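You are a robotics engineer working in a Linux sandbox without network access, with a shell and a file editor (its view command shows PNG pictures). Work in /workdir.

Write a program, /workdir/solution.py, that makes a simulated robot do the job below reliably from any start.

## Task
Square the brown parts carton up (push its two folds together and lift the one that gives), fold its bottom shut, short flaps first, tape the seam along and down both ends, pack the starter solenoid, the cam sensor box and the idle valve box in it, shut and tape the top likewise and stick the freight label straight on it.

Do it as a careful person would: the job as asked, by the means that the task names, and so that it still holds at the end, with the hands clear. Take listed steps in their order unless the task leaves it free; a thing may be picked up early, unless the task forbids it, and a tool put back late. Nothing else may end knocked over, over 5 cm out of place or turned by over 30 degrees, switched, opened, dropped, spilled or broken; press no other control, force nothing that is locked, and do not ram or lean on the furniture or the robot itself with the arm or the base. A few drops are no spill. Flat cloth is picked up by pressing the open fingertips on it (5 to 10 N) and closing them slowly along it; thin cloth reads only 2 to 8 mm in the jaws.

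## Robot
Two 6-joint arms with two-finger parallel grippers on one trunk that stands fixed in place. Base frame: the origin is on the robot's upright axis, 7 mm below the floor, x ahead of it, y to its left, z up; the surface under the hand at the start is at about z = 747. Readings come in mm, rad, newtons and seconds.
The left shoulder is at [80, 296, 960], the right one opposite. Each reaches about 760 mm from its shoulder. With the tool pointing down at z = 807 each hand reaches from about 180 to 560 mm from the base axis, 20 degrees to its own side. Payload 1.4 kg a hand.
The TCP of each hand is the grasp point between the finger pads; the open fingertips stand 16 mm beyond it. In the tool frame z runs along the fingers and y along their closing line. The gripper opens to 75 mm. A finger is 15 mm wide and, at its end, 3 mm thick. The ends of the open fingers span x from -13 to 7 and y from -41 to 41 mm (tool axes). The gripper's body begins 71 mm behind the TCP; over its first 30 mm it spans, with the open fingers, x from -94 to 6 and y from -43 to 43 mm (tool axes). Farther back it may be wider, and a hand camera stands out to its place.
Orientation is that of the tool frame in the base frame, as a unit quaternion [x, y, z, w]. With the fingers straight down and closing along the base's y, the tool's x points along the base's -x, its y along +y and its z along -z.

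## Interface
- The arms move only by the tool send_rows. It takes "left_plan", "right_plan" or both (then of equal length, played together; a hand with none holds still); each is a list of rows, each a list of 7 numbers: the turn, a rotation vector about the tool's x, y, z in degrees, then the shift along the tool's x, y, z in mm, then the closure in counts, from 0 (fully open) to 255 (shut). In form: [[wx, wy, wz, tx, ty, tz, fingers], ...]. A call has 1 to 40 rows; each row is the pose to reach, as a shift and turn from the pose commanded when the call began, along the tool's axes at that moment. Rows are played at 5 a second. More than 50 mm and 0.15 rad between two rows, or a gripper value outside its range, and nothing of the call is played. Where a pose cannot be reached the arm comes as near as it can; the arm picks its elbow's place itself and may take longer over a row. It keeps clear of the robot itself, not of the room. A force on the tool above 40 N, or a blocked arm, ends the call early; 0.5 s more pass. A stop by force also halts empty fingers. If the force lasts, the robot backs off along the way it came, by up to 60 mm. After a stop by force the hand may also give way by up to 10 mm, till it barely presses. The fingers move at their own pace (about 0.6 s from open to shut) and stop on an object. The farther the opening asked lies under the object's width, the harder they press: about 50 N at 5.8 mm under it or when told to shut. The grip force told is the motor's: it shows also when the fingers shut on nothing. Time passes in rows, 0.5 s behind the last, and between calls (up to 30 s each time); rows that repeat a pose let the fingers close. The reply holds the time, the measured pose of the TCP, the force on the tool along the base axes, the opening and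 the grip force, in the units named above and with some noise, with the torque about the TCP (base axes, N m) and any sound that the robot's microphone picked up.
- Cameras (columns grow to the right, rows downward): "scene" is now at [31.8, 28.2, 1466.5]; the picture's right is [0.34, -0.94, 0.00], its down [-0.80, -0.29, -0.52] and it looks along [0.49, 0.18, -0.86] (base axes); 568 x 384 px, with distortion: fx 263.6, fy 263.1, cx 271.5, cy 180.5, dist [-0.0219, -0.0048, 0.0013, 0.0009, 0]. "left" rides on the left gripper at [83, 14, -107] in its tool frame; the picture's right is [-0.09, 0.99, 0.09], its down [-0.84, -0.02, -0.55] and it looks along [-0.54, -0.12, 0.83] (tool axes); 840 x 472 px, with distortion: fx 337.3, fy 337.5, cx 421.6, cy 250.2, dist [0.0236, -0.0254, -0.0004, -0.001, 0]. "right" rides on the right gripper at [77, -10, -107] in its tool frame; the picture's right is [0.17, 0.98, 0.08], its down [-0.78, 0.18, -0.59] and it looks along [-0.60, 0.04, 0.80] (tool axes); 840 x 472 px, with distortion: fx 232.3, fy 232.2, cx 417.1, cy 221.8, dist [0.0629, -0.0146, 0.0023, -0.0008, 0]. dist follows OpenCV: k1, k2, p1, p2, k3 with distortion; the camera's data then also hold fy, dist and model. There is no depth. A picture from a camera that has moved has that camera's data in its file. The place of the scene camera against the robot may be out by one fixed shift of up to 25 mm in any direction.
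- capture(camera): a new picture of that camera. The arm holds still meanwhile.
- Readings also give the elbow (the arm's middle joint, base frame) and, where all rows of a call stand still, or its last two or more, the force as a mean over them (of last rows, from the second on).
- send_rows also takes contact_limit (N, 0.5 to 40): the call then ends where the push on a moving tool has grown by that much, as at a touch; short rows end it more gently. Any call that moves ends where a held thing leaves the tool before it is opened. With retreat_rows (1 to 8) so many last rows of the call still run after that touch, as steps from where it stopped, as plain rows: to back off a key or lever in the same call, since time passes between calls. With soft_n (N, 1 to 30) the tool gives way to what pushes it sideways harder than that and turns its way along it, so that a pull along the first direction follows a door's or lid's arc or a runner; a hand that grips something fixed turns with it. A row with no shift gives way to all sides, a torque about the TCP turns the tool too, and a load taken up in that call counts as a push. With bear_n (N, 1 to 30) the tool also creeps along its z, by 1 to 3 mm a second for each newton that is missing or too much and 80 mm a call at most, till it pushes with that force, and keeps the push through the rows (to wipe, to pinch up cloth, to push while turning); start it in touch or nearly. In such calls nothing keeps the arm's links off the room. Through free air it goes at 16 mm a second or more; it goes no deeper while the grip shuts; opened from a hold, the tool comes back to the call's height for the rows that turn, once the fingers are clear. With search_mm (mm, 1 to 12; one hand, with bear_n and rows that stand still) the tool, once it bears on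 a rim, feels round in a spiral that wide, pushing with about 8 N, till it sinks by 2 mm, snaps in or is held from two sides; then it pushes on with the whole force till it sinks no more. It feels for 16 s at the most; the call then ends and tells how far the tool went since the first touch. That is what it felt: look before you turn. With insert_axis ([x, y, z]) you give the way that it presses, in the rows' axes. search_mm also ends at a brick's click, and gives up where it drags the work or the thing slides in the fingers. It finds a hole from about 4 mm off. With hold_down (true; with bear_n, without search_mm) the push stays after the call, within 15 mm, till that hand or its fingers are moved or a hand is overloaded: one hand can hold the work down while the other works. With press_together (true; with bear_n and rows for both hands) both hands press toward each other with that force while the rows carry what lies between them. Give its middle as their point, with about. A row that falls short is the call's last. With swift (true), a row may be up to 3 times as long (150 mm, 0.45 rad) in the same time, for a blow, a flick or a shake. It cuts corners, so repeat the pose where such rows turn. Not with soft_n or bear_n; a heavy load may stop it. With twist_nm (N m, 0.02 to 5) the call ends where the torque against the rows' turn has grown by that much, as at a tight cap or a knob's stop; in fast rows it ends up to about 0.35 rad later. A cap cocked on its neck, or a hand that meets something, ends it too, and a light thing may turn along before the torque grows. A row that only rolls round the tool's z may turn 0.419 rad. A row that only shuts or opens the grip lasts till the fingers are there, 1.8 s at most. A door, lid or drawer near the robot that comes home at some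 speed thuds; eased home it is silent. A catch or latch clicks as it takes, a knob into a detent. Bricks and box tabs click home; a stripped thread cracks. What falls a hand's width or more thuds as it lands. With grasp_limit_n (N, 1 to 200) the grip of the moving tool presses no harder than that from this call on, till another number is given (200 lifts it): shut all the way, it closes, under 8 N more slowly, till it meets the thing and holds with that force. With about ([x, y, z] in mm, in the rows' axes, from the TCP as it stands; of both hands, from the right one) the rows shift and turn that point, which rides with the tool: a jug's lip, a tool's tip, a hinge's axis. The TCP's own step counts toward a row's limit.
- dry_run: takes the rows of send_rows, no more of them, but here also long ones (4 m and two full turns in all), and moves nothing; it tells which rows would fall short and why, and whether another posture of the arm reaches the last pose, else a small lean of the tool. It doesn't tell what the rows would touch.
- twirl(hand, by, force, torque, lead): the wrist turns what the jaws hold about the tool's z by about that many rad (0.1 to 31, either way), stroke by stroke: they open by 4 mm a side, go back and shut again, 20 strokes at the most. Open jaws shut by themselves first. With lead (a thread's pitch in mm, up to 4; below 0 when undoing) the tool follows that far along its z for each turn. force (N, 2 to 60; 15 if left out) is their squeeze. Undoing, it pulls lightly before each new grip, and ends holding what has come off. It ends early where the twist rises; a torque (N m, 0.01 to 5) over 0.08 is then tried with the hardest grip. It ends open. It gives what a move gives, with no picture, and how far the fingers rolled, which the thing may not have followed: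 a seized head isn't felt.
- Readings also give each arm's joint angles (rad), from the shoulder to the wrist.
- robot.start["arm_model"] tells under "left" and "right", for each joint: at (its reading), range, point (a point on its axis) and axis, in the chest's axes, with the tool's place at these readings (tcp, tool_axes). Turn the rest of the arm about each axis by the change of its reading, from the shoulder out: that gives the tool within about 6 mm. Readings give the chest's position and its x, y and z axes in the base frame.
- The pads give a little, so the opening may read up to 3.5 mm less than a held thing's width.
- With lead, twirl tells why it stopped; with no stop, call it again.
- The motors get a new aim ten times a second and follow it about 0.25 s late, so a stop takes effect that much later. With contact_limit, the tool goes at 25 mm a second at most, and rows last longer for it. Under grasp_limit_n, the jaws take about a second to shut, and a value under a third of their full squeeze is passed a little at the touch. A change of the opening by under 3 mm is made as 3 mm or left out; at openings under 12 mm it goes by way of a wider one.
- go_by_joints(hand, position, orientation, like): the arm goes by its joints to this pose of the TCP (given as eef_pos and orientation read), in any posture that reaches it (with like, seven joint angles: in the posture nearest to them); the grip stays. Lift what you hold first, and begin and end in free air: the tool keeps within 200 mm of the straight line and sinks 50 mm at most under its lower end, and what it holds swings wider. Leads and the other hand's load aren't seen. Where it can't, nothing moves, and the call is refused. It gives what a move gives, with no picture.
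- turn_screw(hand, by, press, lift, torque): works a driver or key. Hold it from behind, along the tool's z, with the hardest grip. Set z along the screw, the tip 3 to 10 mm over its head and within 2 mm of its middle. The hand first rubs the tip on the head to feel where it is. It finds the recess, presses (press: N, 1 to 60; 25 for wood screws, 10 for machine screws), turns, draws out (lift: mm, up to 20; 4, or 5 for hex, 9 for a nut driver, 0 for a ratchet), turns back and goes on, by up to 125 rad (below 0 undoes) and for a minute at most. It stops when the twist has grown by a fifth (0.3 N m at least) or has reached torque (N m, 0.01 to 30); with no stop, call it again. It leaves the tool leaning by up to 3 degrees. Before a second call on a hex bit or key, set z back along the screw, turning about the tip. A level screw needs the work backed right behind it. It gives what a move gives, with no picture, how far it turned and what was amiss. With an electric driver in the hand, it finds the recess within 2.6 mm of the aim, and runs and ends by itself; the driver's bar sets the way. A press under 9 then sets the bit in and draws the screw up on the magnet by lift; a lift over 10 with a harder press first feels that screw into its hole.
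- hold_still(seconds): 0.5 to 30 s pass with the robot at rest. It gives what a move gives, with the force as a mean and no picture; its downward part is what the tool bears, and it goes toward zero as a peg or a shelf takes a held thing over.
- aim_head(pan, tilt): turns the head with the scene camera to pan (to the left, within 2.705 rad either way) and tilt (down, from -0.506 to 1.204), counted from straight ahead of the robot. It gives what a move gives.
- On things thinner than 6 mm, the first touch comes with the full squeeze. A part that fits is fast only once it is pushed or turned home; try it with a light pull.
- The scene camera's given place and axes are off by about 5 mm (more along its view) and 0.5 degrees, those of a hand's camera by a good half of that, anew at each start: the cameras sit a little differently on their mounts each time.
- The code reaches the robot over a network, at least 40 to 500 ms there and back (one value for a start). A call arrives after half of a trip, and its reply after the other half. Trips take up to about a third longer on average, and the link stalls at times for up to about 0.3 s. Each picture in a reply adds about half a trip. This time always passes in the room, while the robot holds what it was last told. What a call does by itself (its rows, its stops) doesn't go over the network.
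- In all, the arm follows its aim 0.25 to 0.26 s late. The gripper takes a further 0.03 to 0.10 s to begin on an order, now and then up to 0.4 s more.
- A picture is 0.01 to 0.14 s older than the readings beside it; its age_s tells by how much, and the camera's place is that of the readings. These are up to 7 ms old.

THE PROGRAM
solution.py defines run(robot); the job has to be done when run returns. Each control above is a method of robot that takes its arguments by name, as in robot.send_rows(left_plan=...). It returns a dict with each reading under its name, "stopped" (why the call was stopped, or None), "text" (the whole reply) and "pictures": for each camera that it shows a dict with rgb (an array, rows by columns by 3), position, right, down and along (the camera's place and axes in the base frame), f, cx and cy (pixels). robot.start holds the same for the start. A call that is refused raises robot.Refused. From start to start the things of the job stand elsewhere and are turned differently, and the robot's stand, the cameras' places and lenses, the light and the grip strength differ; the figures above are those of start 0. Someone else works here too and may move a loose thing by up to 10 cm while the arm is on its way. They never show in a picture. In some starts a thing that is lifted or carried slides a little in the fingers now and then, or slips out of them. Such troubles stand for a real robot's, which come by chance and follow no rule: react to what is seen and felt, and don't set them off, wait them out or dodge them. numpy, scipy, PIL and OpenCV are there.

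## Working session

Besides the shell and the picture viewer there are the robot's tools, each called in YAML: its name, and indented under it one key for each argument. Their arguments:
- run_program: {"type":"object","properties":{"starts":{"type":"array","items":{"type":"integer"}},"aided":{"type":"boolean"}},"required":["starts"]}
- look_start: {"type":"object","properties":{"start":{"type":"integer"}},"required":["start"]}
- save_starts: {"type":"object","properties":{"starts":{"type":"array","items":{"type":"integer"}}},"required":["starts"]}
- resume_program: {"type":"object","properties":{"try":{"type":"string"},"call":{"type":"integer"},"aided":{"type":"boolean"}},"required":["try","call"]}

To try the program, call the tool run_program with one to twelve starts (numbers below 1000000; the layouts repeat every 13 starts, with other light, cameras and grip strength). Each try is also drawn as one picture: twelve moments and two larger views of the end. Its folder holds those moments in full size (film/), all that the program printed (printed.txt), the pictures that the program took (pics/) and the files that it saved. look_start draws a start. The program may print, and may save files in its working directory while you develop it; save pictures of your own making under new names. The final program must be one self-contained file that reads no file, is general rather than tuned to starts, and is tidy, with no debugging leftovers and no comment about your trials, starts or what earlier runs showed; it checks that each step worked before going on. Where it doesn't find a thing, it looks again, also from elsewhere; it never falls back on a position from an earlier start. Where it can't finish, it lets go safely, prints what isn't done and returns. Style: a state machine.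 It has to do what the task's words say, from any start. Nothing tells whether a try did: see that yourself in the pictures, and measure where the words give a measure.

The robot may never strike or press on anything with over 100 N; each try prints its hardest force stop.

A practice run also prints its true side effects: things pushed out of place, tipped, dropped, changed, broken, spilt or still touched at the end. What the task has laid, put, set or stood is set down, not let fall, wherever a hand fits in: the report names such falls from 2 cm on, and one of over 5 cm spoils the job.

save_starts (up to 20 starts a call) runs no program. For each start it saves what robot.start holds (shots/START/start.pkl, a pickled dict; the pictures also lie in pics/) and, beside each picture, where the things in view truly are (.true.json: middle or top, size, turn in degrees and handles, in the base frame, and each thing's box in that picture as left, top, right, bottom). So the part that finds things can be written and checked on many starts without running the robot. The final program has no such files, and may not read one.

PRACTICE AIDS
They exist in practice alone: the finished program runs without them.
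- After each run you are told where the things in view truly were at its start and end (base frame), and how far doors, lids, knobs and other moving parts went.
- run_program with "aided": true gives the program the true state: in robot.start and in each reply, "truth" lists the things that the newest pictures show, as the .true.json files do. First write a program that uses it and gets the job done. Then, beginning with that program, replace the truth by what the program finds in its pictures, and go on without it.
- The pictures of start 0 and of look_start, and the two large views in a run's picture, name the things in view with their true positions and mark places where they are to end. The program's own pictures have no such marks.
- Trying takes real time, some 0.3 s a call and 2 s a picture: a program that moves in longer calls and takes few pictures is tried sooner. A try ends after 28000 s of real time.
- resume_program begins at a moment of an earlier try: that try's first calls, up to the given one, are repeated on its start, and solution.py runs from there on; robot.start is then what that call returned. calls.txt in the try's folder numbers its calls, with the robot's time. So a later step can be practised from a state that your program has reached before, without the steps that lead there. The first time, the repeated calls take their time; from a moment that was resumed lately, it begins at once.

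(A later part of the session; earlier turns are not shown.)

run_program:
  starts: [0,6,8,9]
  aided: true

```text
start 0: the program ran to its end; ended at 363 s after 149 calls; force stops 0; side effects: none; picture: runs/080_start0/film.png
truly, at the start (base frame, mm): starter solenoid middle [343.0, 258.0, 771.0], turned -37.0 degrees; brown parts carton inside top [429.0, 1.0, 830.0], turned -106.0 degrees; cam sensor box middle [445.0, 380.0, 765.0], turned 40.0 degrees; idle valve box middle [448.0, 285.0, 770.0], turned -88.0 degrees; freight label middle [559.0, 237.0, 822.0], turned -125.0 degrees; brown parts carton back bottom flap middle [340.0, -140.0, 758.0], turned to 0.0 degrees (shut 90.0, open 0.0); brown parts carton front bottom flap middle [384.0, 13.0, 748.0], turned to 0.0 degrees (shut 90.0, open 0.0); brown parts carton left bottom flap middle [397.0, 46.0, 755.0], turned to 0.0 degrees (shut 90.0, open 0.0); brown parts carton back wall middle [427.0, -165.0, 758.0], turned to 178.0 degrees (shut 90.0, open 0.0); brown parts carton left wall middle [481.0, 22.0, 755.0], turned to 2.0 degrees (shut 90.0, open 0.0); brown parts carton back top flap middle [515.0, -191.0, 758.0], turned to 0.0 degrees (shut 90.0, open 0.0); label feeder middle [580.0, 222.0, 784.0], turned -125.0 degrees; brown parts carton front top flap middle [559.0, -37.0, 748.0], turned to 0.0 degrees (shut 90.0, open 0.0); brown parts carton left top flap middle [565.0, -2.0, 755.0], turned to 0.0 degrees (shut 90.0, open 0.0)
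truly, at the end (base frame, mm): brown parts carton middle [505.0, -104.0, 878.0], turned 99.0 degrees; starter solenoid middle [343.0, 258.0, 771.0], turned -37.0 degrees; brown parts carton inside top [425.0, -117.0, 923.0], turned 99.0 degrees; cam sensor box middle [445.0, 380.0, 765.0], turned 40.0 degrees; idle valve box middle [448.0, 285.0, 770.0], turned -88.0 degrees; freight label middle [559.0, 237.0, 822.0], turned -126.0 degrees; brown parts carton front bottom flap middle [506.0, -104.0, 970.0], turned to -0.2 degrees (shut 90.0, open 0.0); brown parts carton right bottom flap middle [411.0, -39.0, 926.0], turned to 89.1 degrees (shut 90.0, open 0.0); brown parts carton left bottom flap middle [438.0, -189.0, 922.0], turned to 93.9 degrees (shut 90.0, open 0.0); brown parts carton back bottom flap middle [343.0, -123.0, 970.0], turned to -0.4 degrees (shut 90.0, open 0.0); brown parts carton right wall middle [406.0, 2.0, 878.0], turned to 87.6 degrees (shut 90.0, open 0.0); brown parts carton left wall middle [442.0, -229.0, 878.0], turned to 87.6 degrees (shut 90.0, open 0.0); brown parts carton back wall middle [343.0, -123.0, 878.0], turned to 92.4 degrees (shut 90.0, open 0.0); brown parts carton front top flap middle [505.0, -104.0, 787.0], turned to 1.1 degrees (shut 90.0, open 0.0); brown parts carton right top flap middle [406.0, 2.0, 791.0], turned to -0.1 degrees (shut 90.0, open 0.0); brown parts carton left top flap middle [442.0, -229.0, 791.0], turned to 0.0 degrees (shut 90.0, open 0.0)
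truly, parts that move: brown parts carton back bottom flap turns from 90 (shut) to 0 (open) degrees: 0 at the start, -1.3 to 0 on the way, -0.4 at the end; brown parts carton front bottom flap turns from 90 (shut) to 0 (open) degrees: 0 at the start, -0.5 to 0.1 on the way, -0.2 at the end; brown parts carton left bottom flap turns from 90 (shut) to 0 (open) degrees: 0 at the start, -5.9 to 154.6 on the way, 93.9 at the end; brown parts carton back wall turns from 90 (shut) to 0 (open) degrees: 178 at the start, 45 to 178 on the way, 92.4 at the end; brown parts carton left wall turns from 90 (shut) to 0 (open) degrees: 2 at the start, 2 to 135 on the way, 87.6 at the end; brown parts carton back top flap turns from 90 (shut) to 0 (open) degrees: 0 at the start, 0 to 0.8 on the way, 0.6 at the end; brown parts carton front top flap turns from 90 (shut) to 0 (open) degrees: 0 at the start, 0 to 1.6 on the way, 1.1 at the end; brown parts carton left top flap turns from 90 (shut) to 0 (open) degrees: 0 at the start, 0 to 0 on the way, 0 at the end
Trouble in folding the short bottom flaps: a move ended early: stopped in row 3 (left hand): the held thing left the tool; the commanded pose is now the measured one.
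Trouble in folding the short bottom flaps: a move ended early: stopped in row 3 (right hand): the held thing left the tool; the commanded pose is now the measured one.
Trouble in folding the short bottom flaps: the fingers missed a flap.

start 6: the program ran to its end; ended at 445 s after 197 calls; force stops 1, the hardest at 40 N; side effects: none; picture: runs/080_start6/film.png
truly, at the start (base frame, mm): starter solenoid middle [554.0, 126.0, 767.0], turned 176.0 degrees; brown parts carton inside top [459.0, -88.0, 828.0], turned -112.0 degrees; cam sensor box middle [575.0, 363.0, 765.0], turned -165.0 degrees; idle valve box middle [439.0, 149.0, 770.0], turned -160.0 degrees; freight label middle [680.0, 131.0, 819.0], turned -93.0 degrees; brown parts carton back bottom flap middle [356.0, -220.0, 755.0], turned to 0.0 degrees (shut 90.0, open 0.0); brown parts carton right bottom flap middle [347.0, -254.0, 749.0], turned to -0.0 degrees (shut 90.0, open 0.0); brown parts carton front bottom flap middle [415.0, -71.0, 746.0], turned to 0.0 degrees (shut 90.0, open 0.0); brown parts carton left bottom flap middle [432.0, -40.0, 753.0], turned to 0.0 degrees (shut 90.0, open 0.0); brown parts carton back wall middle [441.0, -253.0, 755.0], turned to 178.0 degrees (shut 90.0, open 0.0); brown parts carton left wall middle [513.0, -72.0, 753.0], turned to 2.0 degrees (shut 90.0, open 0.0); brown parts carton back top flap middle [526.0, -287.0, 755.0], turned to 0.0 degrees (shut 90.0, open 0.0); brown parts carton front top flap middle [585.0, -139.0, 746.0], turned to 0.0 degrees (shut 90.0, open 0.0); brown parts carton left top flap middle [594.0, -104.0, 753.0], turned to 0.0 degrees (shut 90.0, open 0.0)
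truly, at the end (base frame, mm): brown parts carton middle [574.0, -67.0, 876.0], turned 153.0 degrees; starter solenoid middle [554.0, 126.0, 767.0], turned 176.0 degrees; brown parts carton inside top [536.0, -140.0, 920.0], turned 153.0 degrees; cam sensor box middle [575.0, 363.0, 765.0], turned -165.0 degrees; idle valve box middle [439.0, 149.0, 770.0], turned -160.0 degrees; freight label middle [680.0, 131.0, 819.0], turned -93.0 degrees; brown parts carton right bottom flap middle [465.0, -105.0, 924.0], turned to 88.0 degrees (shut 90.0, open 0.0); brown parts carton back bottom flap middle [500.0, -198.0, 965.0], turned to 18.9 degrees (shut 90.0, open 0.0); brown parts carton right wall middle [430.0, -85.0, 876.0], turned to 87.7 degrees (shut 90.0, open 0.0); brown parts carton back wall middle [494.0, -210.0, 876.0], turned to 92.3 degrees (shut 90.0, open 0.0); brown parts carton front bottom flap middle [574.0, -67.0, 967.0], turned to -0.7 degrees (shut 90.0, open 0.0); brown parts carton right top flap middle [429.0, -85.0, 788.0], turned to -0.7 degrees (shut 90.0, open 0.0); brown parts carton left bottom flap middle [603.0, -172.0, 932.0], turned to 75.6 degrees (shut 90.0, open 0.0); brown parts carton back top flap middle [494.0, -210.0, 784.0], turned to 0.1 degrees (shut 90.0, open 0.0); brown parts carton left wall middle [638.0, -192.0, 876.0], turned to 87.7 degrees (shut 90.0, open 0.0); brown parts carton front top flap middle [574.0, -67.0, 784.0], turned to 0.1 degrees (shut 90.0, open 0.0)
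truly, parts that move: brown parts carton back bottom flap turns from 90 (shut) to 0 (open) degrees: 0 at the start, -2.3 to 29.9 on the way, 18.9 at the end; brown parts carton right bottom flap turns from 90 (shut) to 0 (open) degrees: -0 at the start, -0 to 155.7 on the way, 88 at the end; brown parts carton front bottom flap turns from 90 (shut) to 0 (open) degrees: 0 at the start, -0.7 to 0.1 on the way, -0.7 at the end; brown parts carton left bottom flap turns from 90 (shut) to 0 (open) degrees: 0 at the start, -5.7 to 145.1 on the way, 75.6 at the end; brown parts carton back wall turns from 90 (shut) to 0 (open) degrees: 178 at the start, 45 to 178 on the way, 92.3 at the end; brown parts carton left wall turns from 90 (shut) to 0 (open) degrees: 2 at the start, 2 to 135 on the way, 87.7 at the end; brown parts carton back top flap turns from 90 (shut) to 0 (open) degrees: 0 at the start, -0.7 to 0.7 on the way, 0.1 at the end; brown parts carton front top flap turns from 90 (shut) to 0 (open) degrees: 0 at the start, 0 to 13.1 on the way, 0.1 at the end
Trouble in squaring the carton up: a move ended early: stopped in row 5 (right hand): the force on the tool passed its limit at 40 N (the readings are from after the stop); the commanded pose is now the measured one.
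Trouble in folding the short bottom flaps: a move ended early: stopped in row 3 (left hand): the held thing left the tool; the commanded pose is now the measured one.
Trouble in folding the long bottom flaps: something keeps a flap from folding.
Trouble in folding the long bottom flaps: the fingers missed a flap.
Trouble in folding the long bottom flaps: the fingers missed a flap.

start 8: the program ran to its end; ended at 187 s after 92 calls; force stops 3, the hardest at 51 N; side effects: the hand isn't clear of wj carton; picture: runs/080_start8/film.png
truly, at the start (base frame, mm): brown parts carton middle [378.0, -123.0, 734.0], turned -96.0 degrees; starter solenoid middle [320.0, 281.0, 756.0], turned 68.0 degrees; brown parts carton inside top [334.0, -118.0, 816.0], turned -96.0 degrees; cam sensor box middle [309.0, 148.0, 752.0], turned 46.0 degrees; idle valve box middle [412.0, 137.0, 757.0], turned 110.0 degrees; freight label middle [549.0, 137.0, 808.0], turned -69.0 degrees; brown parts carton left wall middle [382.0, -88.0, 741.0], turned to 2.0 degrees (shut 90.0, open 0.0); brown parts carton front bottom flap middle [287.0, -113.0, 734.0], turned to 0.0 degrees (shut 90.0, open 0.0); brown parts carton left bottom flap middle [295.0, -79.0, 741.0], turned to 0.0 degrees (shut 90.0, open 0.0); brown parts carton back wall middle [362.0, -282.0, 744.0], turned to 178.0 degrees (shut 90.0, open 0.0); brown parts carton front top flap middle [469.0, -132.0, 734.0], turned to 0.0 degrees (shut 90.0, open 0.0); brown parts carton left top flap middle [469.0, -97.0, 741.0], turned to 0.0 degrees (shut 90.0, open 0.0); brown parts carton back bottom flap middle [271.0, -272.0, 744.0], turned to 0.0 degrees (shut 90.0, open 0.0); brown parts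 carton back top flap middle [453.0, -291.0, 744.0], turned to 0.0 degrees (shut 90.0, open 0.0); label feeder middle [574.0, 146.0, 770.0], turned -69.0 degrees; red tape gun middle [470.0, -464.0, 761.0], turned -20.0 degrees
truly, at the end (base frame, mm): brown parts carton middle [390.0, -135.0, 734.0], turned -109.0 degrees; starter solenoid middle [320.0, 281.0, 756.0], turned 68.0 degrees; brown parts carton inside top [347.0, -120.0, 816.0], turned -109.0 degrees; cam sensor box middle [309.0, 148.0, 752.0], turned 46.0 degrees; idle valve box middle [412.0, 137.0, 757.0], turned 110.0 degrees; freight label middle [549.0, 137.0, 808.0], turned -69.0 degrees; brown parts carton right wall middle [325.0, -319.0, 738.0], turned to 2.3 degrees (shut 90.0, open 0.0); brown parts carton left wall middle [401.0, -102.0, 741.0], turned to 2.3 degrees (shut 90.0, open 0.0); brown parts carton right bottom flap middle [242.0, -290.0, 738.0], turned to 0.0 degrees (shut 90.0, open 0.0); brown parts carton back wall middle [337.0, -286.0, 745.0], turned to 177.7 degrees (shut 90.0, open 0.0); brown parts carton left bottom flap middle [319.0, -73.0, 741.0], turned to 0.4 degrees (shut 90.0, open 0.0); brown parts carton left top flap middle [484.0, -131.0, 741.0], turned to 0.3 degrees (shut 90.0, open 0.0); brown parts carton back bottom flap middle [250.0, -255.0, 745.0], turned to 0.1 degrees (shut 90.0, open 0.0); brown parts carton front bottom flap middle [303.0, -105.0, 734.0], turned to 0.0 degrees (shut 90.0, open 0.0); brown parts carton back top flap middle [423.0, -316.0, 744.0], turned to 0.4 degrees (shut 90.0, open 0.0); brown parts carton front top flap middle [476.0, -165.0, 734.0], turned to 0.0 degrees (shut 90.0, open 0.0)
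truly, parts that move: brown parts carton left wall turns from 90 (shut) to 0 (open) degrees: 2 at the start, 2 to 20.3 on the way, 2.3 at the end; brown parts carton front bottom flap turns from 90 (shut) to 0 (open) degrees: 0 at the start, 0 to 0.1 on the way, 0 at the end; brown parts carton left bottom flap turns from 90 (shut) to 0 (open) degrees: 0 at the start, 0 to 0.4 on the way, 0.4 at the end; brown parts carton back wall turns from 90 (shut) to 0 (open) degrees: 178 at the start, 159.7 to 178 on the way, 177.7 at the end; brown parts carton front top flap turns from 90 (shut) to 0 (open) degrees: 0 at the start, 0 to 0.1 on the way, 0 at the end; brown parts carton left top flap turns from 90 (shut) to 0 (open) degrees: 0 at the start, 0 to 0.3 on the way, 0.3 at the end; brown parts carton back bottom flap turns from 90 (shut) to 0 (open) degrees: 0 at the start, 0 to 0.1 on the way, 0.1 at the end; brown parts carton back top flap turns from 90 (shut) to 0 (open) degrees: 0 at the start, 0 to 0.5 on the way, 0.4 at the end
Trouble in squaring the carton up: a move ended early: stopped in row 5 (right hand): the force on the tool passed its limit at 40 N (the readings are from after the stop); the commanded pose is now the measured one.
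Trouble in squaring the carton up: a move ended early: stopped in row 1 (left hand): the force on the tool passed its limit at 40 N (the readings are from after the stop); the commanded pose is now the measured one.
Trouble in squaring the carton up: a move ended early: stopped in row 4 (right hand): the force on the tool passed its limit at 51 N (the readings are from after the stop); the commanded pose is now the measured one.

start 9: the program ran to its end; ended at 453 s after 194 calls; force stops 0; side effects: none; picture: runs/080_start9/film.png
truly, at the start (base frame, mm): brown parts carton middle [380.0, -138.0, 751.0], turned -95.0 degrees; starter solenoid middle [358.0, 230.0, 772.0], turned -124.0 degrees; brown parts carton inside top [336.0, -134.0, 832.0], turned -95.0 degrees; cam sensor box middle [284.0, 118.0, 770.0], turned 133.0 degrees; idle valve box middle [368.0, 32.0, 776.0], turned 108.0 degrees; freight label middle [517.0, 132.0, 824.0], turned -95.0 degrees; brown parts carton left bottom flap middle [296.0, -96.0, 757.0], turned to 0.0 degrees (shut 90.0, open 0.0); brown parts carton front bottom flap middle [289.0, -130.0, 751.0], turned to 0.0 degrees (shut 90.0, open 0.0); brown parts carton left wall middle [383.0, -103.0, 757.0], turned to 2.0 degrees (shut 90.0, open 0.0); brown parts carton left top flap middle [470.0, -110.0, 757.0], turned to 0.0 degrees (shut 90.0, open 0.0); brown parts carton front top flap middle [471.0, -145.0, 751.0], turned to 0.0 degrees (shut 90.0, open 0.0); brown parts carton back bottom flap middle [276.0, -290.0, 760.0], turned to 0.0 degrees (shut 90.0, open 0.0); brown parts carton back wall middle [367.0, -297.0, 760.0], turned to 178.0 degrees (shut 90.0, open 0.0); label feeder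 middle [543.0, 130.0, 786.0], turned -95.0 degrees; brown parts carton back top flap middle [458.0, -304.0, 760.0], turned to 0.0 degrees (shut 90.0, open 0.0)
truly, at the end (base frame, mm): brown parts carton middle [390.0, -235.0, 751.0], turned 146.0 degrees; starter solenoid middle [358.0, 230.0, 772.0], turned -124.0 degrees; brown parts carton inside top [415.0, -198.0, 832.0], turned 146.0 degrees; cam sensor box middle [284.0, 118.0, 770.0], turned 133.0 degrees; idle valve box middle [479.0, 301.0, 776.0], turned 110.0 degrees; freight label middle [517.0, 132.0, 824.0], turned -95.0 degrees; brown parts carton back top flap middle [335.0, -308.0, 914.0], turned to 0.1 degrees (shut 90.0, open 0.0); red tape gun middle [419.0, -561.0, 778.0], turned 31.0 degrees; brown parts carton left top flap middle [435.0, -371.0, 833.0], turned to 0.8 degrees (shut 90.0, open 0.0); brown parts carton right top flap middle [241.0, -241.0, 832.0], turned to -1.6 degrees (shut 90.0, open 0.0); brown parts carton front top flap middle [339.0, -311.0, 752.0], turned to 2.4 degrees (shut 90.0, open 0.0); label feeder middle [543.0, 130.0, 786.0], turned -95.0 degrees; brown parts carton back wall middle [385.0, -232.0, 914.0], turned to 92.0 degrees (shut 90.0, open 0.0)
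truly, parts that move: brown parts carton left bottom flap turns from 90 (shut) to 0 (open) degrees: 0 at the start, -5.5 to 142 on the way, 73.8 at the end; brown parts carton front bottom flap turns from 90 (shut) to 0 (open) degrees: 0 at the start, -0.6 to 1.1 on the way, 1.1 at the end; brown parts carton left wall turns from 90 (shut) to 0 (open) degrees: 2 at the start, 2 to 135 on the way, 88 at the end; brown parts carton left top flap turns from 90 (shut) to 0 (open) degrees: 0 at the start, 0 to 4 on the way, 0.8 at the end; brown parts carton front top flap turns from 90 (shut) to 0 (open) degrees: 0 at the start, 0 to 14.2 on the way, 2.4 at the end; brown parts carton back bottom flap turns from 90 (shut) to 0 (open) degrees: 0 at the start, -67.1 to 26.2 on the way, -30.9 at the end; brown parts carton back wall turns from 90 (shut) to 0 (open) degrees: 178 at the start, 45 to 178 on the way, 92 at the end; brown parts carton back top flap turns from 90 (shut) to 0 (open) degrees: 0 at the start, -0.7 to 0.5 on the way, 0.1 at the end
Trouble in folding the short bottom flaps: a move ended early: stopped in row 3 (left hand): the held thing left the tool; the commanded pose is now the measured one.
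Trouble in folding the long bottom flaps: something keeps a flap from folding.
Trouble in folding the long bottom flaps: the carton does not look as it should.
Trouble in folding the long bottom flaps: the carton does not look as it should.
```

```bash
cd /workdir; sed -n '/^== 46 make/,/^== .* square 1/p' runs/080_start8/moves.txt | cut -c1-170; echo; sed -n '/^== .* square 0/,/^== .* stand/p' runs/080_start6/moves.txt | grep -v travel | cut -c1-170; for s in 0 9; do echo; sed -n '/^== .* square 0/,/^== .* stand/p' runs/080_start$s/moves.txt | grep -v travel | cut -c1-170; done
```

```text
== 46 make_room 0 86 s cpu 10
46  place gun_stand [430 -570 32] 22
46 move_gun [430 -570 32]
  47 travel<lift_gun r[410 -455 824] d[0 1 0] r[0 0 0] F[0 -1 1] o55.1
48  confirm gun [482 -465 -20] [481 -466 -21] 1.0 0.69 T[470 -464 761 -20 0]
  49 lift_gun<move_gun r[410 -456 765] d[1 0 2] r[0 0 0] F[0 1 0] o55.1
  50 lift_gun<move_gun r[409 -456 764] d[0 0 1] r[0 0 0] F[2 0 1] o21.8
  51 move_gun<make_room r[380 -621 781] d[2 0 3] r[0 0 0] F[0 0 -4] o21.8
  52 lay_gun<move_gun r[381 -622 767] d[2 -1 4] r[0 0 0] F[0 -1 -4] o21.8
  53 lay_gun<move_gun r[384 -621 768] d[6 0 5] r[0 -1 0] F[0 0 -1] o54.8
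  54 lay_gun<move_gun r[380 -621 821] d[2 1 -2] r[0 0 0] F[-2 1 -1] o54.8
  55 travel<park r[174 -611 1007] d[2 -2 0] r[0 0 0] F[1 -1 0] o54.8
56  seen 0 [385 -203 -96] d [0 0 0] 2 [0 0 0 0] [94] | W=2  |[378 -123 734] y-96 t0
== 56 square 0 106 s cpu 10
56  place settle [405 -223 -104] 16
56 drag [405 -223 -104]
  57 travel<drag l[319 -36 798] d[-1 0 0] r[0 0 0] F[-3 2 0] o0.0
  58 travel<reach_for_carton r[457 -291 799] d[0 0 1] r[0 0 0] F[1 0 0] o0.0
  60 drag<settle l[371 -50 760] d[7 -1 -4] r[0 -2 0] F[-2 1 3] o0.0 r[466 -323 763] d[2 -3 0] r[-1 -1 0] F[-1 0 4] o0.0
  61 drag<settle l[363 -46 794] d[-1 2 -4] r[0 0 0] F[0 0 0] o0.0 r[463 -320 796] d[-1 0 -2] r[0 0 0] F[0 1 0] o0.0
  62 travel<park l[341 441 1006] d[2 1 -1] r[0 0 0] F[1 1 0] o0.0
  63 travel<park r[174 -611 1007] d[1 -2 1] r[0 0 0] F[0 0 0] o0.0
64  seen 0 [409 -225 -104] d [4 -2 -1] 2 [0 0 0 0] [91] | W=2  |[414 -146 734] y-105 t0
64 square_up
  65 travel<square_up l[455 -15 819] d[1 -2 3] r[0 0 0] F[1 0 0] o0.0
  66 travel<reach_for_carton r[352 -429 810] d[0 -1 1] r[0 0 0] F[0 0 0] o0.0
STOP 68 stopped in row 5 (right hand): the force on the tool passed its limit at 40 N (the readings are from after the stop); the commanded pose is now the measured one
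!! 68 a move ended early: stopped in row 5 (right hand): the force on the tool passed its limit at 40 N (the readings are from after the stop); the commanded pose is now 
  68 square_up<square l[450 -11 753] d[0 0 0] r[0 0 0] F[0 0 -1] o0.0 r[353 -429 752] d[0 0 0] r[0 0 0] F[0 -2 0] o0.0
== 68 square 1 137 s cpu 12

== 56 square 0 107 s cpu 10
56  place settle [461 -221 -112] 17
56 drag [461 -221 -112]
  60 drag<settle l[438 -45 773] d[-4 0 -3] r[0 1 0] F[0 1 4] o0.0 r[502 -327 774] d[-4 -1 -2] r[0 1 0] F[1 2 4] o0.0
  61 drag<settle l[441 -43 806] d[-1 1 -5] r[0 0 0] F[1 0 0] o0.0 r[506 -326 810] d[0 1 -2] r[0 0 0] F[3 0 -1] o0.0
64  seen 0 [462 -220 -112] d [0 2 -1] 2 [0 0 0 0] [92] |  |[501 -145 746] y-112 t0
64 square_up
STOP 68 stopped in row 5 (right hand): the force on the tool passed its limit at 40 N (the readings are from after the stop); the commanded pose is now the measured one
!! 68 a move ended early: stopped in row 5 (right hand): the force on the tool passed its limit at 40 N (the readings are from after the stop); the commanded pose is now 
  68 square_up<square l[534 -15 767] d[0 0 0] r[0 0 0] F[0 0 0] o0.0 r[378 -414 763] d[0 0 0] r[0 0 0] F[0 0 1] o0.0
== 68 square 1 138 s cpu 13
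  69 withdraw<step l[533 -19 771] d[-1 -4 4] r[-1 0 -1] F[-1 -1 1] o19.8
  70 back_off<withdraw l[519 10 848] d[-2 0 -6] r[1 0 0] F[-1 0 0] o20.0
  72 withdraw<step r[378 -413 763] d[0 1 0] r[0 0 0] F[0 0 1] o19.8
  73 back_off<withdraw r[360 -406 852] d[-2 1 -3] r[0 0 0] F[1 0 -1] o20.0
75  seen 0 [463 -217 -113] d [1 3 0] 2 [0 0 0 0] [92] |  |[502 -142 746] y-112 t0
75 square_up
  79 square_up<square l[536 -14 764] d[-1 0 5] r[0 0 0] F[-2 3 4] o0.0 r[375 -410 761] d[1 0 11] r[0 0 0] F[-6 2 17] o0.0
  81 square_up<square l[537 -23 763] d[3 0 5] r[0 -1 0] F[2 2 3] o0.0 r[462 -199 900] d[3 5 0] r[1 -1 0] F[-1 -2 4] o0.0
  82 square_up<square l[540 0 773] d[-4 0 -10] r[1 1 0] F[-4 0 0] o0.0
  84 square_up<square r[488 -136 861] d[3 6 8] r[1 -1 1] F[-2 -1 3] o0.0
  85 square_up<square r[411 -316 892] d[-1 1 -1] r[0 0 0] F[-1 0 -1] o0.0
87  seen 0 [504 -127 -113] d [13 21 0] 89 [0 0 0 0] [99 16 18 99] |  |[515 -123 746] y-112 t0
== 87 stand 0 188 s cpu 14

== 56 square 0 117 s cpu 10
56  place settle [424 -142 -106] 18
56 drag [424 -142 -106]
  60 drag<settle l[387 32 775] d[-4 -1 -6] r[0 1 0] F[0 1 2] o0.0 r[474 -244 778] d[-6 -1 -3] r[-1 2 0] F[0 2 5] o0.0
  61 drag<settle l[389 33 813] d[-2 0 -3] r[0 1 0] F[0 0 -1] o0.0 r[479 -242 813] d[-1 0 -3] r[0 0 0] F[1 0 -1] o0.0
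64  seen 0 [423 -142 -107] d [-1 0 -1] 2 [0 0 0 0] [96] |  |[451 -72 748] y-106 t0
64 square_up
  68 square_up<square l[452 74 764] d[-2 1 3] r[0 0 0] F[-3 1 2] o0.0 r[358 -342 765] d[3 0 10] r[0 -1 0] F[-8 2 18] o0.0
  70 square_up<square l[448 63 764] d[-3 0 3] r[0 0 -1] F[0 4 3] o0.0 r[426 -122 906] d[7 8 1] r[1 -2 0] F[-1 -2 1] o0.0
  71 square_up<square l[458 87 783] d[-1 -1 -2] r[0 0 0] F[0 1 -2] o0.0
  73 square_up<square r[441 -57 864] d[3 7 7] r[2 -1 1] F[-1 -2 3] o0.0
  74 square_up<square r[384 -246 897] d[1 0 0] r[0 0 0] F[0 1 0] o0.0
76  seen 0 [455 -46 -105] d [11 25 1] 89 [0 0 0 0] [96 14 12 19] | W=88  |[461 -49 748] y-105 t0
== 76 stand 0 180 s cpu 13

== 67 square 0 136 s cpu 11
67  place settle [365 -261 -110] 16
67 drag [365 -261 -110]
  71 drag<settle l[352 -85 777] d[7 -2 -3] r[-1 -2 0] F[-1 2 3] o0.0 r[416 -366 779] d[4 -2 -1] r[-1 -1 0] F[3 0 4] o0.0
  72 drag<settle l[347 -81 811] d[1 2 -4] r[0 0 0] F[-3 3 -1] o0.0 r[411 -365 812] d[-1 0 -2] r[0 0 0] F[1 0 -1] o0.0
75  seen 0 [373 -262 -111] d [7 -1 -1] 2 [0 0 0 0] [90] | W=2  |[389 -184 751] y-111 t0
75 square_up
  79 square_up<square l[447 -57 768] d[-1 0 4] r[0 0 0] F[0 1 4] o0.0 r[310 -466 767] d[-1 -1 12] r[0 0 0] F[-3 1 16] o0.0
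  81 square_up<square l[440 -70 767] d[-4 -3 4] r[-1 2 0] F[2 1 2] o0.0 r[390 -257 903] d[0 0 -1] r[0 0 0] F[-3 -3 2] o0.0
  82 square_up<square l[451 -44 784] d[-2 -1 -3] r[0 1 0] F[2 0 0] o0.0
  84 square_up<square r[423 -186 860] d[8 7 3] r[2 -2 0] F[0 -2 3] o0.0
  85 square_up<square r[347 -370 896] d[0 1 -1] r[0 0 0] F[-1 0 1] o0.0
87  seen 0 [411 -161 -107] d [11 31 4] 88 [0 0 0 0] [93 51 20 20] | W=88  |[402 -154 751] y-106 t0
== 87 stand 0 197 s cpu 16
```

```bash
cd /workdir; for s in 0 6 9; do echo; sed -n '/^== .* fold_bottom_short 0/,/^== .* fold_bottom_long 1/p' runs/080_start$s/moves.txt | grep -vE "travel|pinch<bend|carry|withdraw|^!! .* a move" | cut -c1-110; done
```

```text
== 87 fold_bottom_short 0 215 s cpu 18
87 bend 1 0
  92 bend<fold_bottom_short r[416 -54 971] d[0 0 1] r[0 0 0] F[0 -1 3] o2.7
  93 bend<fold_bottom_short r[416 -32 991] d[1 0 2] r[0 0 0] F[0 -1 2] o2.7
97  seen 0 [443 -116 99] d [10 -3 5] 85 [26 0 0 0] [92 90] |  |[532 -118 878] y97 t90
97 tuck 0
97 steady
  100 tuck<fold_bottom_short l[400 -1 905] d[-5 0 -6] r[1 1 -1] F[1 -1 4] o74.8
  101 tuck<fold_bottom_short l[403 -21 905] d[-4 7 -4] r[1 2 0] F[0 0 0] o55.1
  102 tuck<fold_bottom_short l[404 -18 905] d[-2 2 -1] r[1 1 0] F[1 -1 3] o37.7
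STOP 103 stopped in row 3 (left hand): the held thing left the tool; the commanded pose is now the measured on
  103 tuck<fold_bottom_short l[405 -13 906] d[0 0 0] r[0 0 0] F[0 -2 0] o22.1
== 103 fold_bottom_short 1 256 s cpu 19
107  seen 0 [430 -110 101] d [-13 5 2] 86 [26 0 0 0] [93 93] |  |[518 -108 878] y98 t90
107 tuck 0
107 steady
  110 tuck<fold_bottom_short l[371 5 901] d[-9 3 -11] r[1 3 0] F[1 -1 3] o74.5
  111 tuck<fold_bottom_short l[378 -18 902] d[-5 7 -8] r[2 2 0] F[0 2 1] o54.7
  112 tuck<fold_bottom_short l[380 -16 902] d[-2 1 -5] r[1 1 0] F[0 -2 2] o38.8
  113 tuck<fold_bottom_short l[379 -10 902] d[-2 0 3] r[0 0 0] F[2 -1 4] o24.5
  114 tuck<fold_bottom_short l[382 -9 1010] d[0 1 0] r[0 0 0] F[-1 0 0] o50.3
116  seen 0 [428 -100 97] d [-2 11 -5] 87 [88 0 0 0] [91 91] | W=88  |[517 -102 878] y95 t90
116 bend 1 2
  121 bend<fold_bottom_short r[413 -158 971] d[1 3 2] r[1 0 0] F[-1 1 3] o2.7
  122 bend<fold_bottom_short r[416 -181 991] d[2 3 3] r[0 -1 0] F[1 1 2] o2.7
126  seen 0 [425 -97 102] d [-3 3 5] 87 [88 0 26 0] [93 85] | W=88  |[513 -94 878] y98 t90
126 tuck 2
126 steady
  129 pinch<steady l[500 -57 999] d[-1 2 0] r[0 0 0] F[-1 1 0] o40.5
  130 pinch<steady l[501 -57 998] d[0 2 0] r[0 0 0] F[0 0 0] o2.7
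  131 steady<tuck l[501 -57 996] d[1 1 -3] r[0 0 0] F[-3 3 5] o2.7
  134 tuck<fold_bottom_short r[410 -216 912] d[-3 2 -1] r[0 1 0] F[1 1 3] o75.1
  135 tuck<fold_bottom_short r[406 -194 909] d[-3 -4 -1] r[-1 1 -1] F[0 -1 2] o55.1
  136 tuck<fold_bottom_short r[407 -202 907] d[-3 -2 0] r[-1 1 0] F[0 0 3] o37.1
STOP 137 stopped in row 3 (right hand): the held thing left the tool; the commanded pose is now the measured o
  137 tuck<fold_bottom_short r[410 -209 906] d[0 0 0] r[0 0 0] F[1 -1 1] o25.5
== 137 fold_bottom_short 2 336 s cpu 22
145  seen 0 [417 -108 102] d [-8 -10 0] 86 [88 0 26 0] [92 92] | W=88  |[505 -104 878] y99 t90
145 tuck 2
145 steady
  148 pinch<steady l[499 -74 1045] d[7 -4 46] r[-5 -7 -2] F[-2 0 -1] o39.4
  149 pinch<steady l[500 -74 1045] d[7 -5 46] r[-5 -7 -1] F[0 0 1] o0.0
!! 149 the fingers missed a flap @ pinch<steady<tuck<fold_bottom_short
END 149 fold_bottom_short 363 s cpu 23

== 98 fold_bottom_short 0 216 s cpu 16
98 bend 1 0
  103 bend<fold_bottom_short r[435 -53 967] d[-1 -1 2] r[0 0 0] F[-1 -1 3] o2.6
  104 bend<fold_bottom_short r[434 -30 988] d[0 0 4] r[1 0 0] F[-1 0 1] o2.6
108  seen 0 [464 -112 98] d [12 -1 4] 85 [26 0 0 0] [97 89] |  |[556 -106 876] y97 t90
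108 tuck 0
108 steady
  111 pinch<steady r[386 -144 993] d[0 0 -1] r[0 0 0] F[1 0 0] o39.6
  112 pinch<steady r[386 -144 993] d[0 0 -2] r[0 0 0] F[1 1 -1] o2.6
  113 steady<tuck r[385 -144 991] d[-1 -1 -3] r[0 0 0] F[-1 0 3] o2.6
  116 tuck<fold_bottom_short l[421 2 908] d[0 -1 1] r[0 0 0] F[1 -2 4] o75.0
  117 tuck<fold_bottom_short l[418 -21 902] d[-4 3 -3] r[1 1 0] F[-1 0 2] o55.2
  118 tuck<fold_bottom_short l[419 -16 903] d[-2 0 0] r[0 0 0] F[0 -1 3] o38.1
STOP 119 stopped in row 3 (left hand): the held thing left the tool; the commanded pose is now the measured on
  119 tuck<fold_bottom_short l[420 -9 905] d[0 0 0] r[0 0 0] F[0 -1 0] o25.3
== 119 fold_bottom_short 1 264 s cpu 17
126  seen 0 [458 -111 102] d [-6 1 3] 87 [26 0 0 0] [93 93] |  |[550 -101 876] y98 t90
126 tuck 0
126 steady
  129 tuck<fold_bottom_short l[400 3 898] d[-7 2 -10] r[1 2 0] F[1 -1 4] o75.0
  130 tuck<fold_bottom_short l[407 -20 899] d[-5 6 -6] r[1 2 0] F[-1 2 2] o55.0
  131 tuck<fold_bottom_short l[408 -18 899] d[-3 0 -3] r[0 1 0] F[0 0 3] o38.9
  132 tuck<fold_bottom_short l[407 -13 898] d[-2 -2 4] r[0 0 -1] F[-1 -2 6] o24.4
  133 tuck<fold_bottom_short l[409 -11 1002] d[0 1 -2] r[0 0 0] F[-1 1 0] o50.4
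135  seen 0 [453 -103 97] d [-5 8 -5] 86 [88 0 0 0] [91 94] | W=88  |[546 -98 876] y95 t90
135 bend 1 2
  140 bend<fold_bottom_short r[439 -157 978] d[1 8 13] r[4 -1 0] F[-1 0 1] o2.6
  141 bend<fold_bottom_short r[441 -183 999] d[2 5 15] r[3 -1 0] F[0 1 1] o2.6
145  seen 0 [451 -99 101] d [-2 5 4] 87 [88 0 26 0] [88 82] | W=88  |[542 -90 876] y97 t90
145 tuck 2
145 steady
  148 pinch<steady l[365 -82 994] d[0 1 0] r[0 0 0] F[-1 0 0] o40.5
  149 pinch<steady l[365 -83 994] d[0 1 -1] r[0 0 0] F[-1 -1 0] o2.6
  150 steady<tuck l[363 -83 991] d[-1 1 -3] r[0 1 0] F[-2 2 5] o2.6
  153 tuck<fold_bottom_short r[435 -209 919] d[-2 10 11] r[3 0 -1] F[0 1 4] o74.8
  154 tuck<fold_bottom_short r[433 -189 919] d[-1 3 13] r[3 0 -1] F[-2 0 2] o54.8
  155 tuck<fold_bottom_short r[434 -195 918] d[0 5 15] r[2 0 -1] F[0 0 3] o38.3
  156 tuck<fold_bottom_short r[436 -202 913] d[1 6 18] r[2 -1 -1] F[-1 -1 5] o22.7
  157 tuck<fold_bottom_short r[436 -203 1019] d[1 4 14] r[4 -2 -1] F[0 0 -1] o49.5
  159 unpinch<tuck l[354 -68 969] d[-11 15 -26] r[5 4 0] F[-1 1 0] o39.6
  160 unpinch<tuck l[360 -55 1024] d[0 0 -5] r[0 1 0] F[0 0 0] o39.6
162  seen 0 [449 -94 102] d [-2 5 1] 87 [88 0 88 0] [90 91] | W=88  |[540 -81 876] y101 t90
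== 162 fold_bottom_long 0 360 s cpu 20
162  place settle [498 -105 143] 17
173  seen 0 [498 -107 143] d [0 -2 0] 86 [88 0 88 0] [85] |  |[558 -43 876] y143 t90
173 bend 1 1
  178 bend<fold_long l[419 -61 991] d[10 2 39] r[-2 -9 2] F[-3 4 14] o14.5
  179 bend<fold_long l[370 -120 1011] d[-1 -6 15] r[-4 0 -1] F[-1 2 1] o2.6
!! 181 something keeps a flap from folding @ bend<fold_long<fold_bottom_long<step
== 181 fold_bottom_long 1 408 s cpu 23

== 98 fold_bottom_short 0 228 s cpu 19
98 bend 1 0
  103 bend<fold_bottom_short r[425 -50 969] d[1 1 1] r[0 0 0] F[0 0 2] o2.7
  104 bend<fold_bottom_short r[425 -28 989] d[0 0 2] r[0 0 0] F[0 -2 1] o2.7
108  seen 0 [444 -113 95] d [5 -3 4] 85 [26 0 0 0] [88 89] |  |[518 -110 880] y93 t90
108 tuck 0
108 steady
  111 pinch<steady r[363 -112 999] d[1 1 1] r[0 0 0] F[1 0 1] o39.6
  112 pinch<steady r[363 -112 997] d[1 1 -1] r[0 0 0] F[0 -1 0] o2.7
  113 steady<tuck r[363 -113 996] d[2 0 -2] r[0 0 0] F[0 0 4] o2.7
  116 tuck<fold_bottom_short l[405 2 909] d[-2 -2 -1] r[-1 0 0] F[0 0 3] o75.0
  117 tuck<fold_bottom_short l[404 -20 906] d[-3 3 -3] r[0 1 0] F[-1 1 1] o55.2
  118 tuck<fold_bottom_short l[404 -13 906] d[-2 2 0] r[0 1 0] F[0 0 3] o37.4
STOP 119 stopped in row 3 (left hand): the held thing left the tool; the commanded pose is now the measured on
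  119 tuck<fold_bottom_short l[405 -6 906] d[0 0 0] r[0 0 0] F[-1 0 0] o23.2
== 119 fold_bottom_short 1 278 s cpu 20
126  seen 0 [444 -111 96] d [0 2 1] 88 [26 0 0 0] [92 92] | W=88  |[513 -103 880] y94 t90
126 tuck 0
126 steady
  129 pinch<steady r[366 -110 1017] d[3 7 20] r[5 -2 1] F[0 0 1] o39.8
  130 pinch<steady r[365 -110 1017] d[3 6 19] r[5 -1 0] F[1 0 1] o2.5
  131 steady<tuck r[366 -111 1016] d[3 6 18] r[4 -1 0] F[0 -1 5] o2.5
  134 tuck<fold_bottom_short l[397 3 903] d[-7 -2 -8] r[0 2 -1] F[0 -2 3] o75.0
  135 tuck<fold_bottom_short l[400 -19 904] d[-7 4 -4] r[1 2 0] F[-2 2 1] o55.2
  136 tuck<fold_bottom_short l[401 -11 904] d[-5 4 -2] r[1 1 0] F[1 1 4] o39.1
  137 tuck<fold_bottom_short l[401 -5 903] d[-5 3 6] r[1 0 0] F[-1 0 4] o24.6
  138 tuck<fold_bottom_short l[405 -8 1007] d[-1 0 -1] r[-1 1 0] F[-1 0 -1] o49.6
  140 unpinch<tuck r[364 -117 1002] d[2 0 5] r[1 -1 0] F[0 0 0] o39.5
  141 unpinch<tuck r[368 -151 1037] d[1 5 17] r[4 -2 1] F[0 0 -1] o39.5
143  seen 0 [451 -108 97] d [7 3 2] 88 [88 0 0 0] [89 89] | W=88  |[521 -98 880] y95 t90
143 bend 1 2
  148 bend<fold_bottom_short r[441 -156 985] d[5 15 17] r[6 -1 1] F[0 0 1] o2.7
  149 bend<fold_bottom_short r[443 -183 1005] d[4 9 18] r[4 -2 0] F[3 3 2] o2.5
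153  seen 0 [445 -99 99] d [-6 9 1] 87 [88 0 26 0] [87 87] | W=88  |[516 -87 880] y98 t90
153 tuck 2
153 steady
  156 pinch<steady l[360 -81 1000] d[0 0 2] r[0 0 0] F[0 0 1] o39.6
  157 pinch<steady l[360 -80 999] d[1 0 2] r[0 0 0] F[0 0 2] o2.7
  158 steady<tuck l[359 -80 998] d[0 1 1] r[0 0 0] F[2 -3 8] o2.7
  161 tuck<fold_bottom_short r[430 -206 923] d[3 14 12] r[4 -1 0] F[1 1 3] o75.0
  162 tuck<fold_bottom_short r[429 -190 922] d[4 2 13] r[2 -1 0] F[1 -3 2] o55.2
  163 tuck<fold_bottom_short r[430 -194 922] d[4 6 15] r[2 -1 0] F[0 -1 3] o38.9
  164 tuck<fold_bottom_short r[432 -200 919] d[6 7 21] r[2 -2 0] F[0 -1 4] o24.4
  165 tuck<fold_bottom_short r[429 -200 1023] d[3 7 15] r[5 -2 0] F[0 1 -1] o50.4
  167 unpinch<tuck l[349 -66 967] d[-10 15 -31] r[5 4 0] F[1 0 1] o39.6
  168 unpinch<tuck l[355 -53 1027] d[0 -1 -5] r[0 0 0] F[-1 -1 0] o39.6
170  seen 0 [448 -97 100] d [2 2 1] 87 [88 0 88 0] [90 90] | W=88  |[516 -83 880] y99 t90
== 170 fold_bottom_long 0 395 s cpu 24
170  place settle [498 -105 143] 17
181  seen 0 [497 -108 143] d [-1 -3 0] 86 [88 0 88 0] [80] |  |[537 -42 880] y143 t90
181 bend 1 1
  186 bend<fold_long l[422 -60 1000] d[13 4 45] r[-1 -11 3] F[-2 3 14] o14.1
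  187 bend<fold_long l[369 -126 1030] d[-1 -11 30] r[-8 -1 -1] F[-1 1 2] o2.7
!! 189 something keeps a flap from folding @ bend<fold_long<fold_bottom_long<step
== 189 fold_bottom_long 1 443 s cpu 26
```

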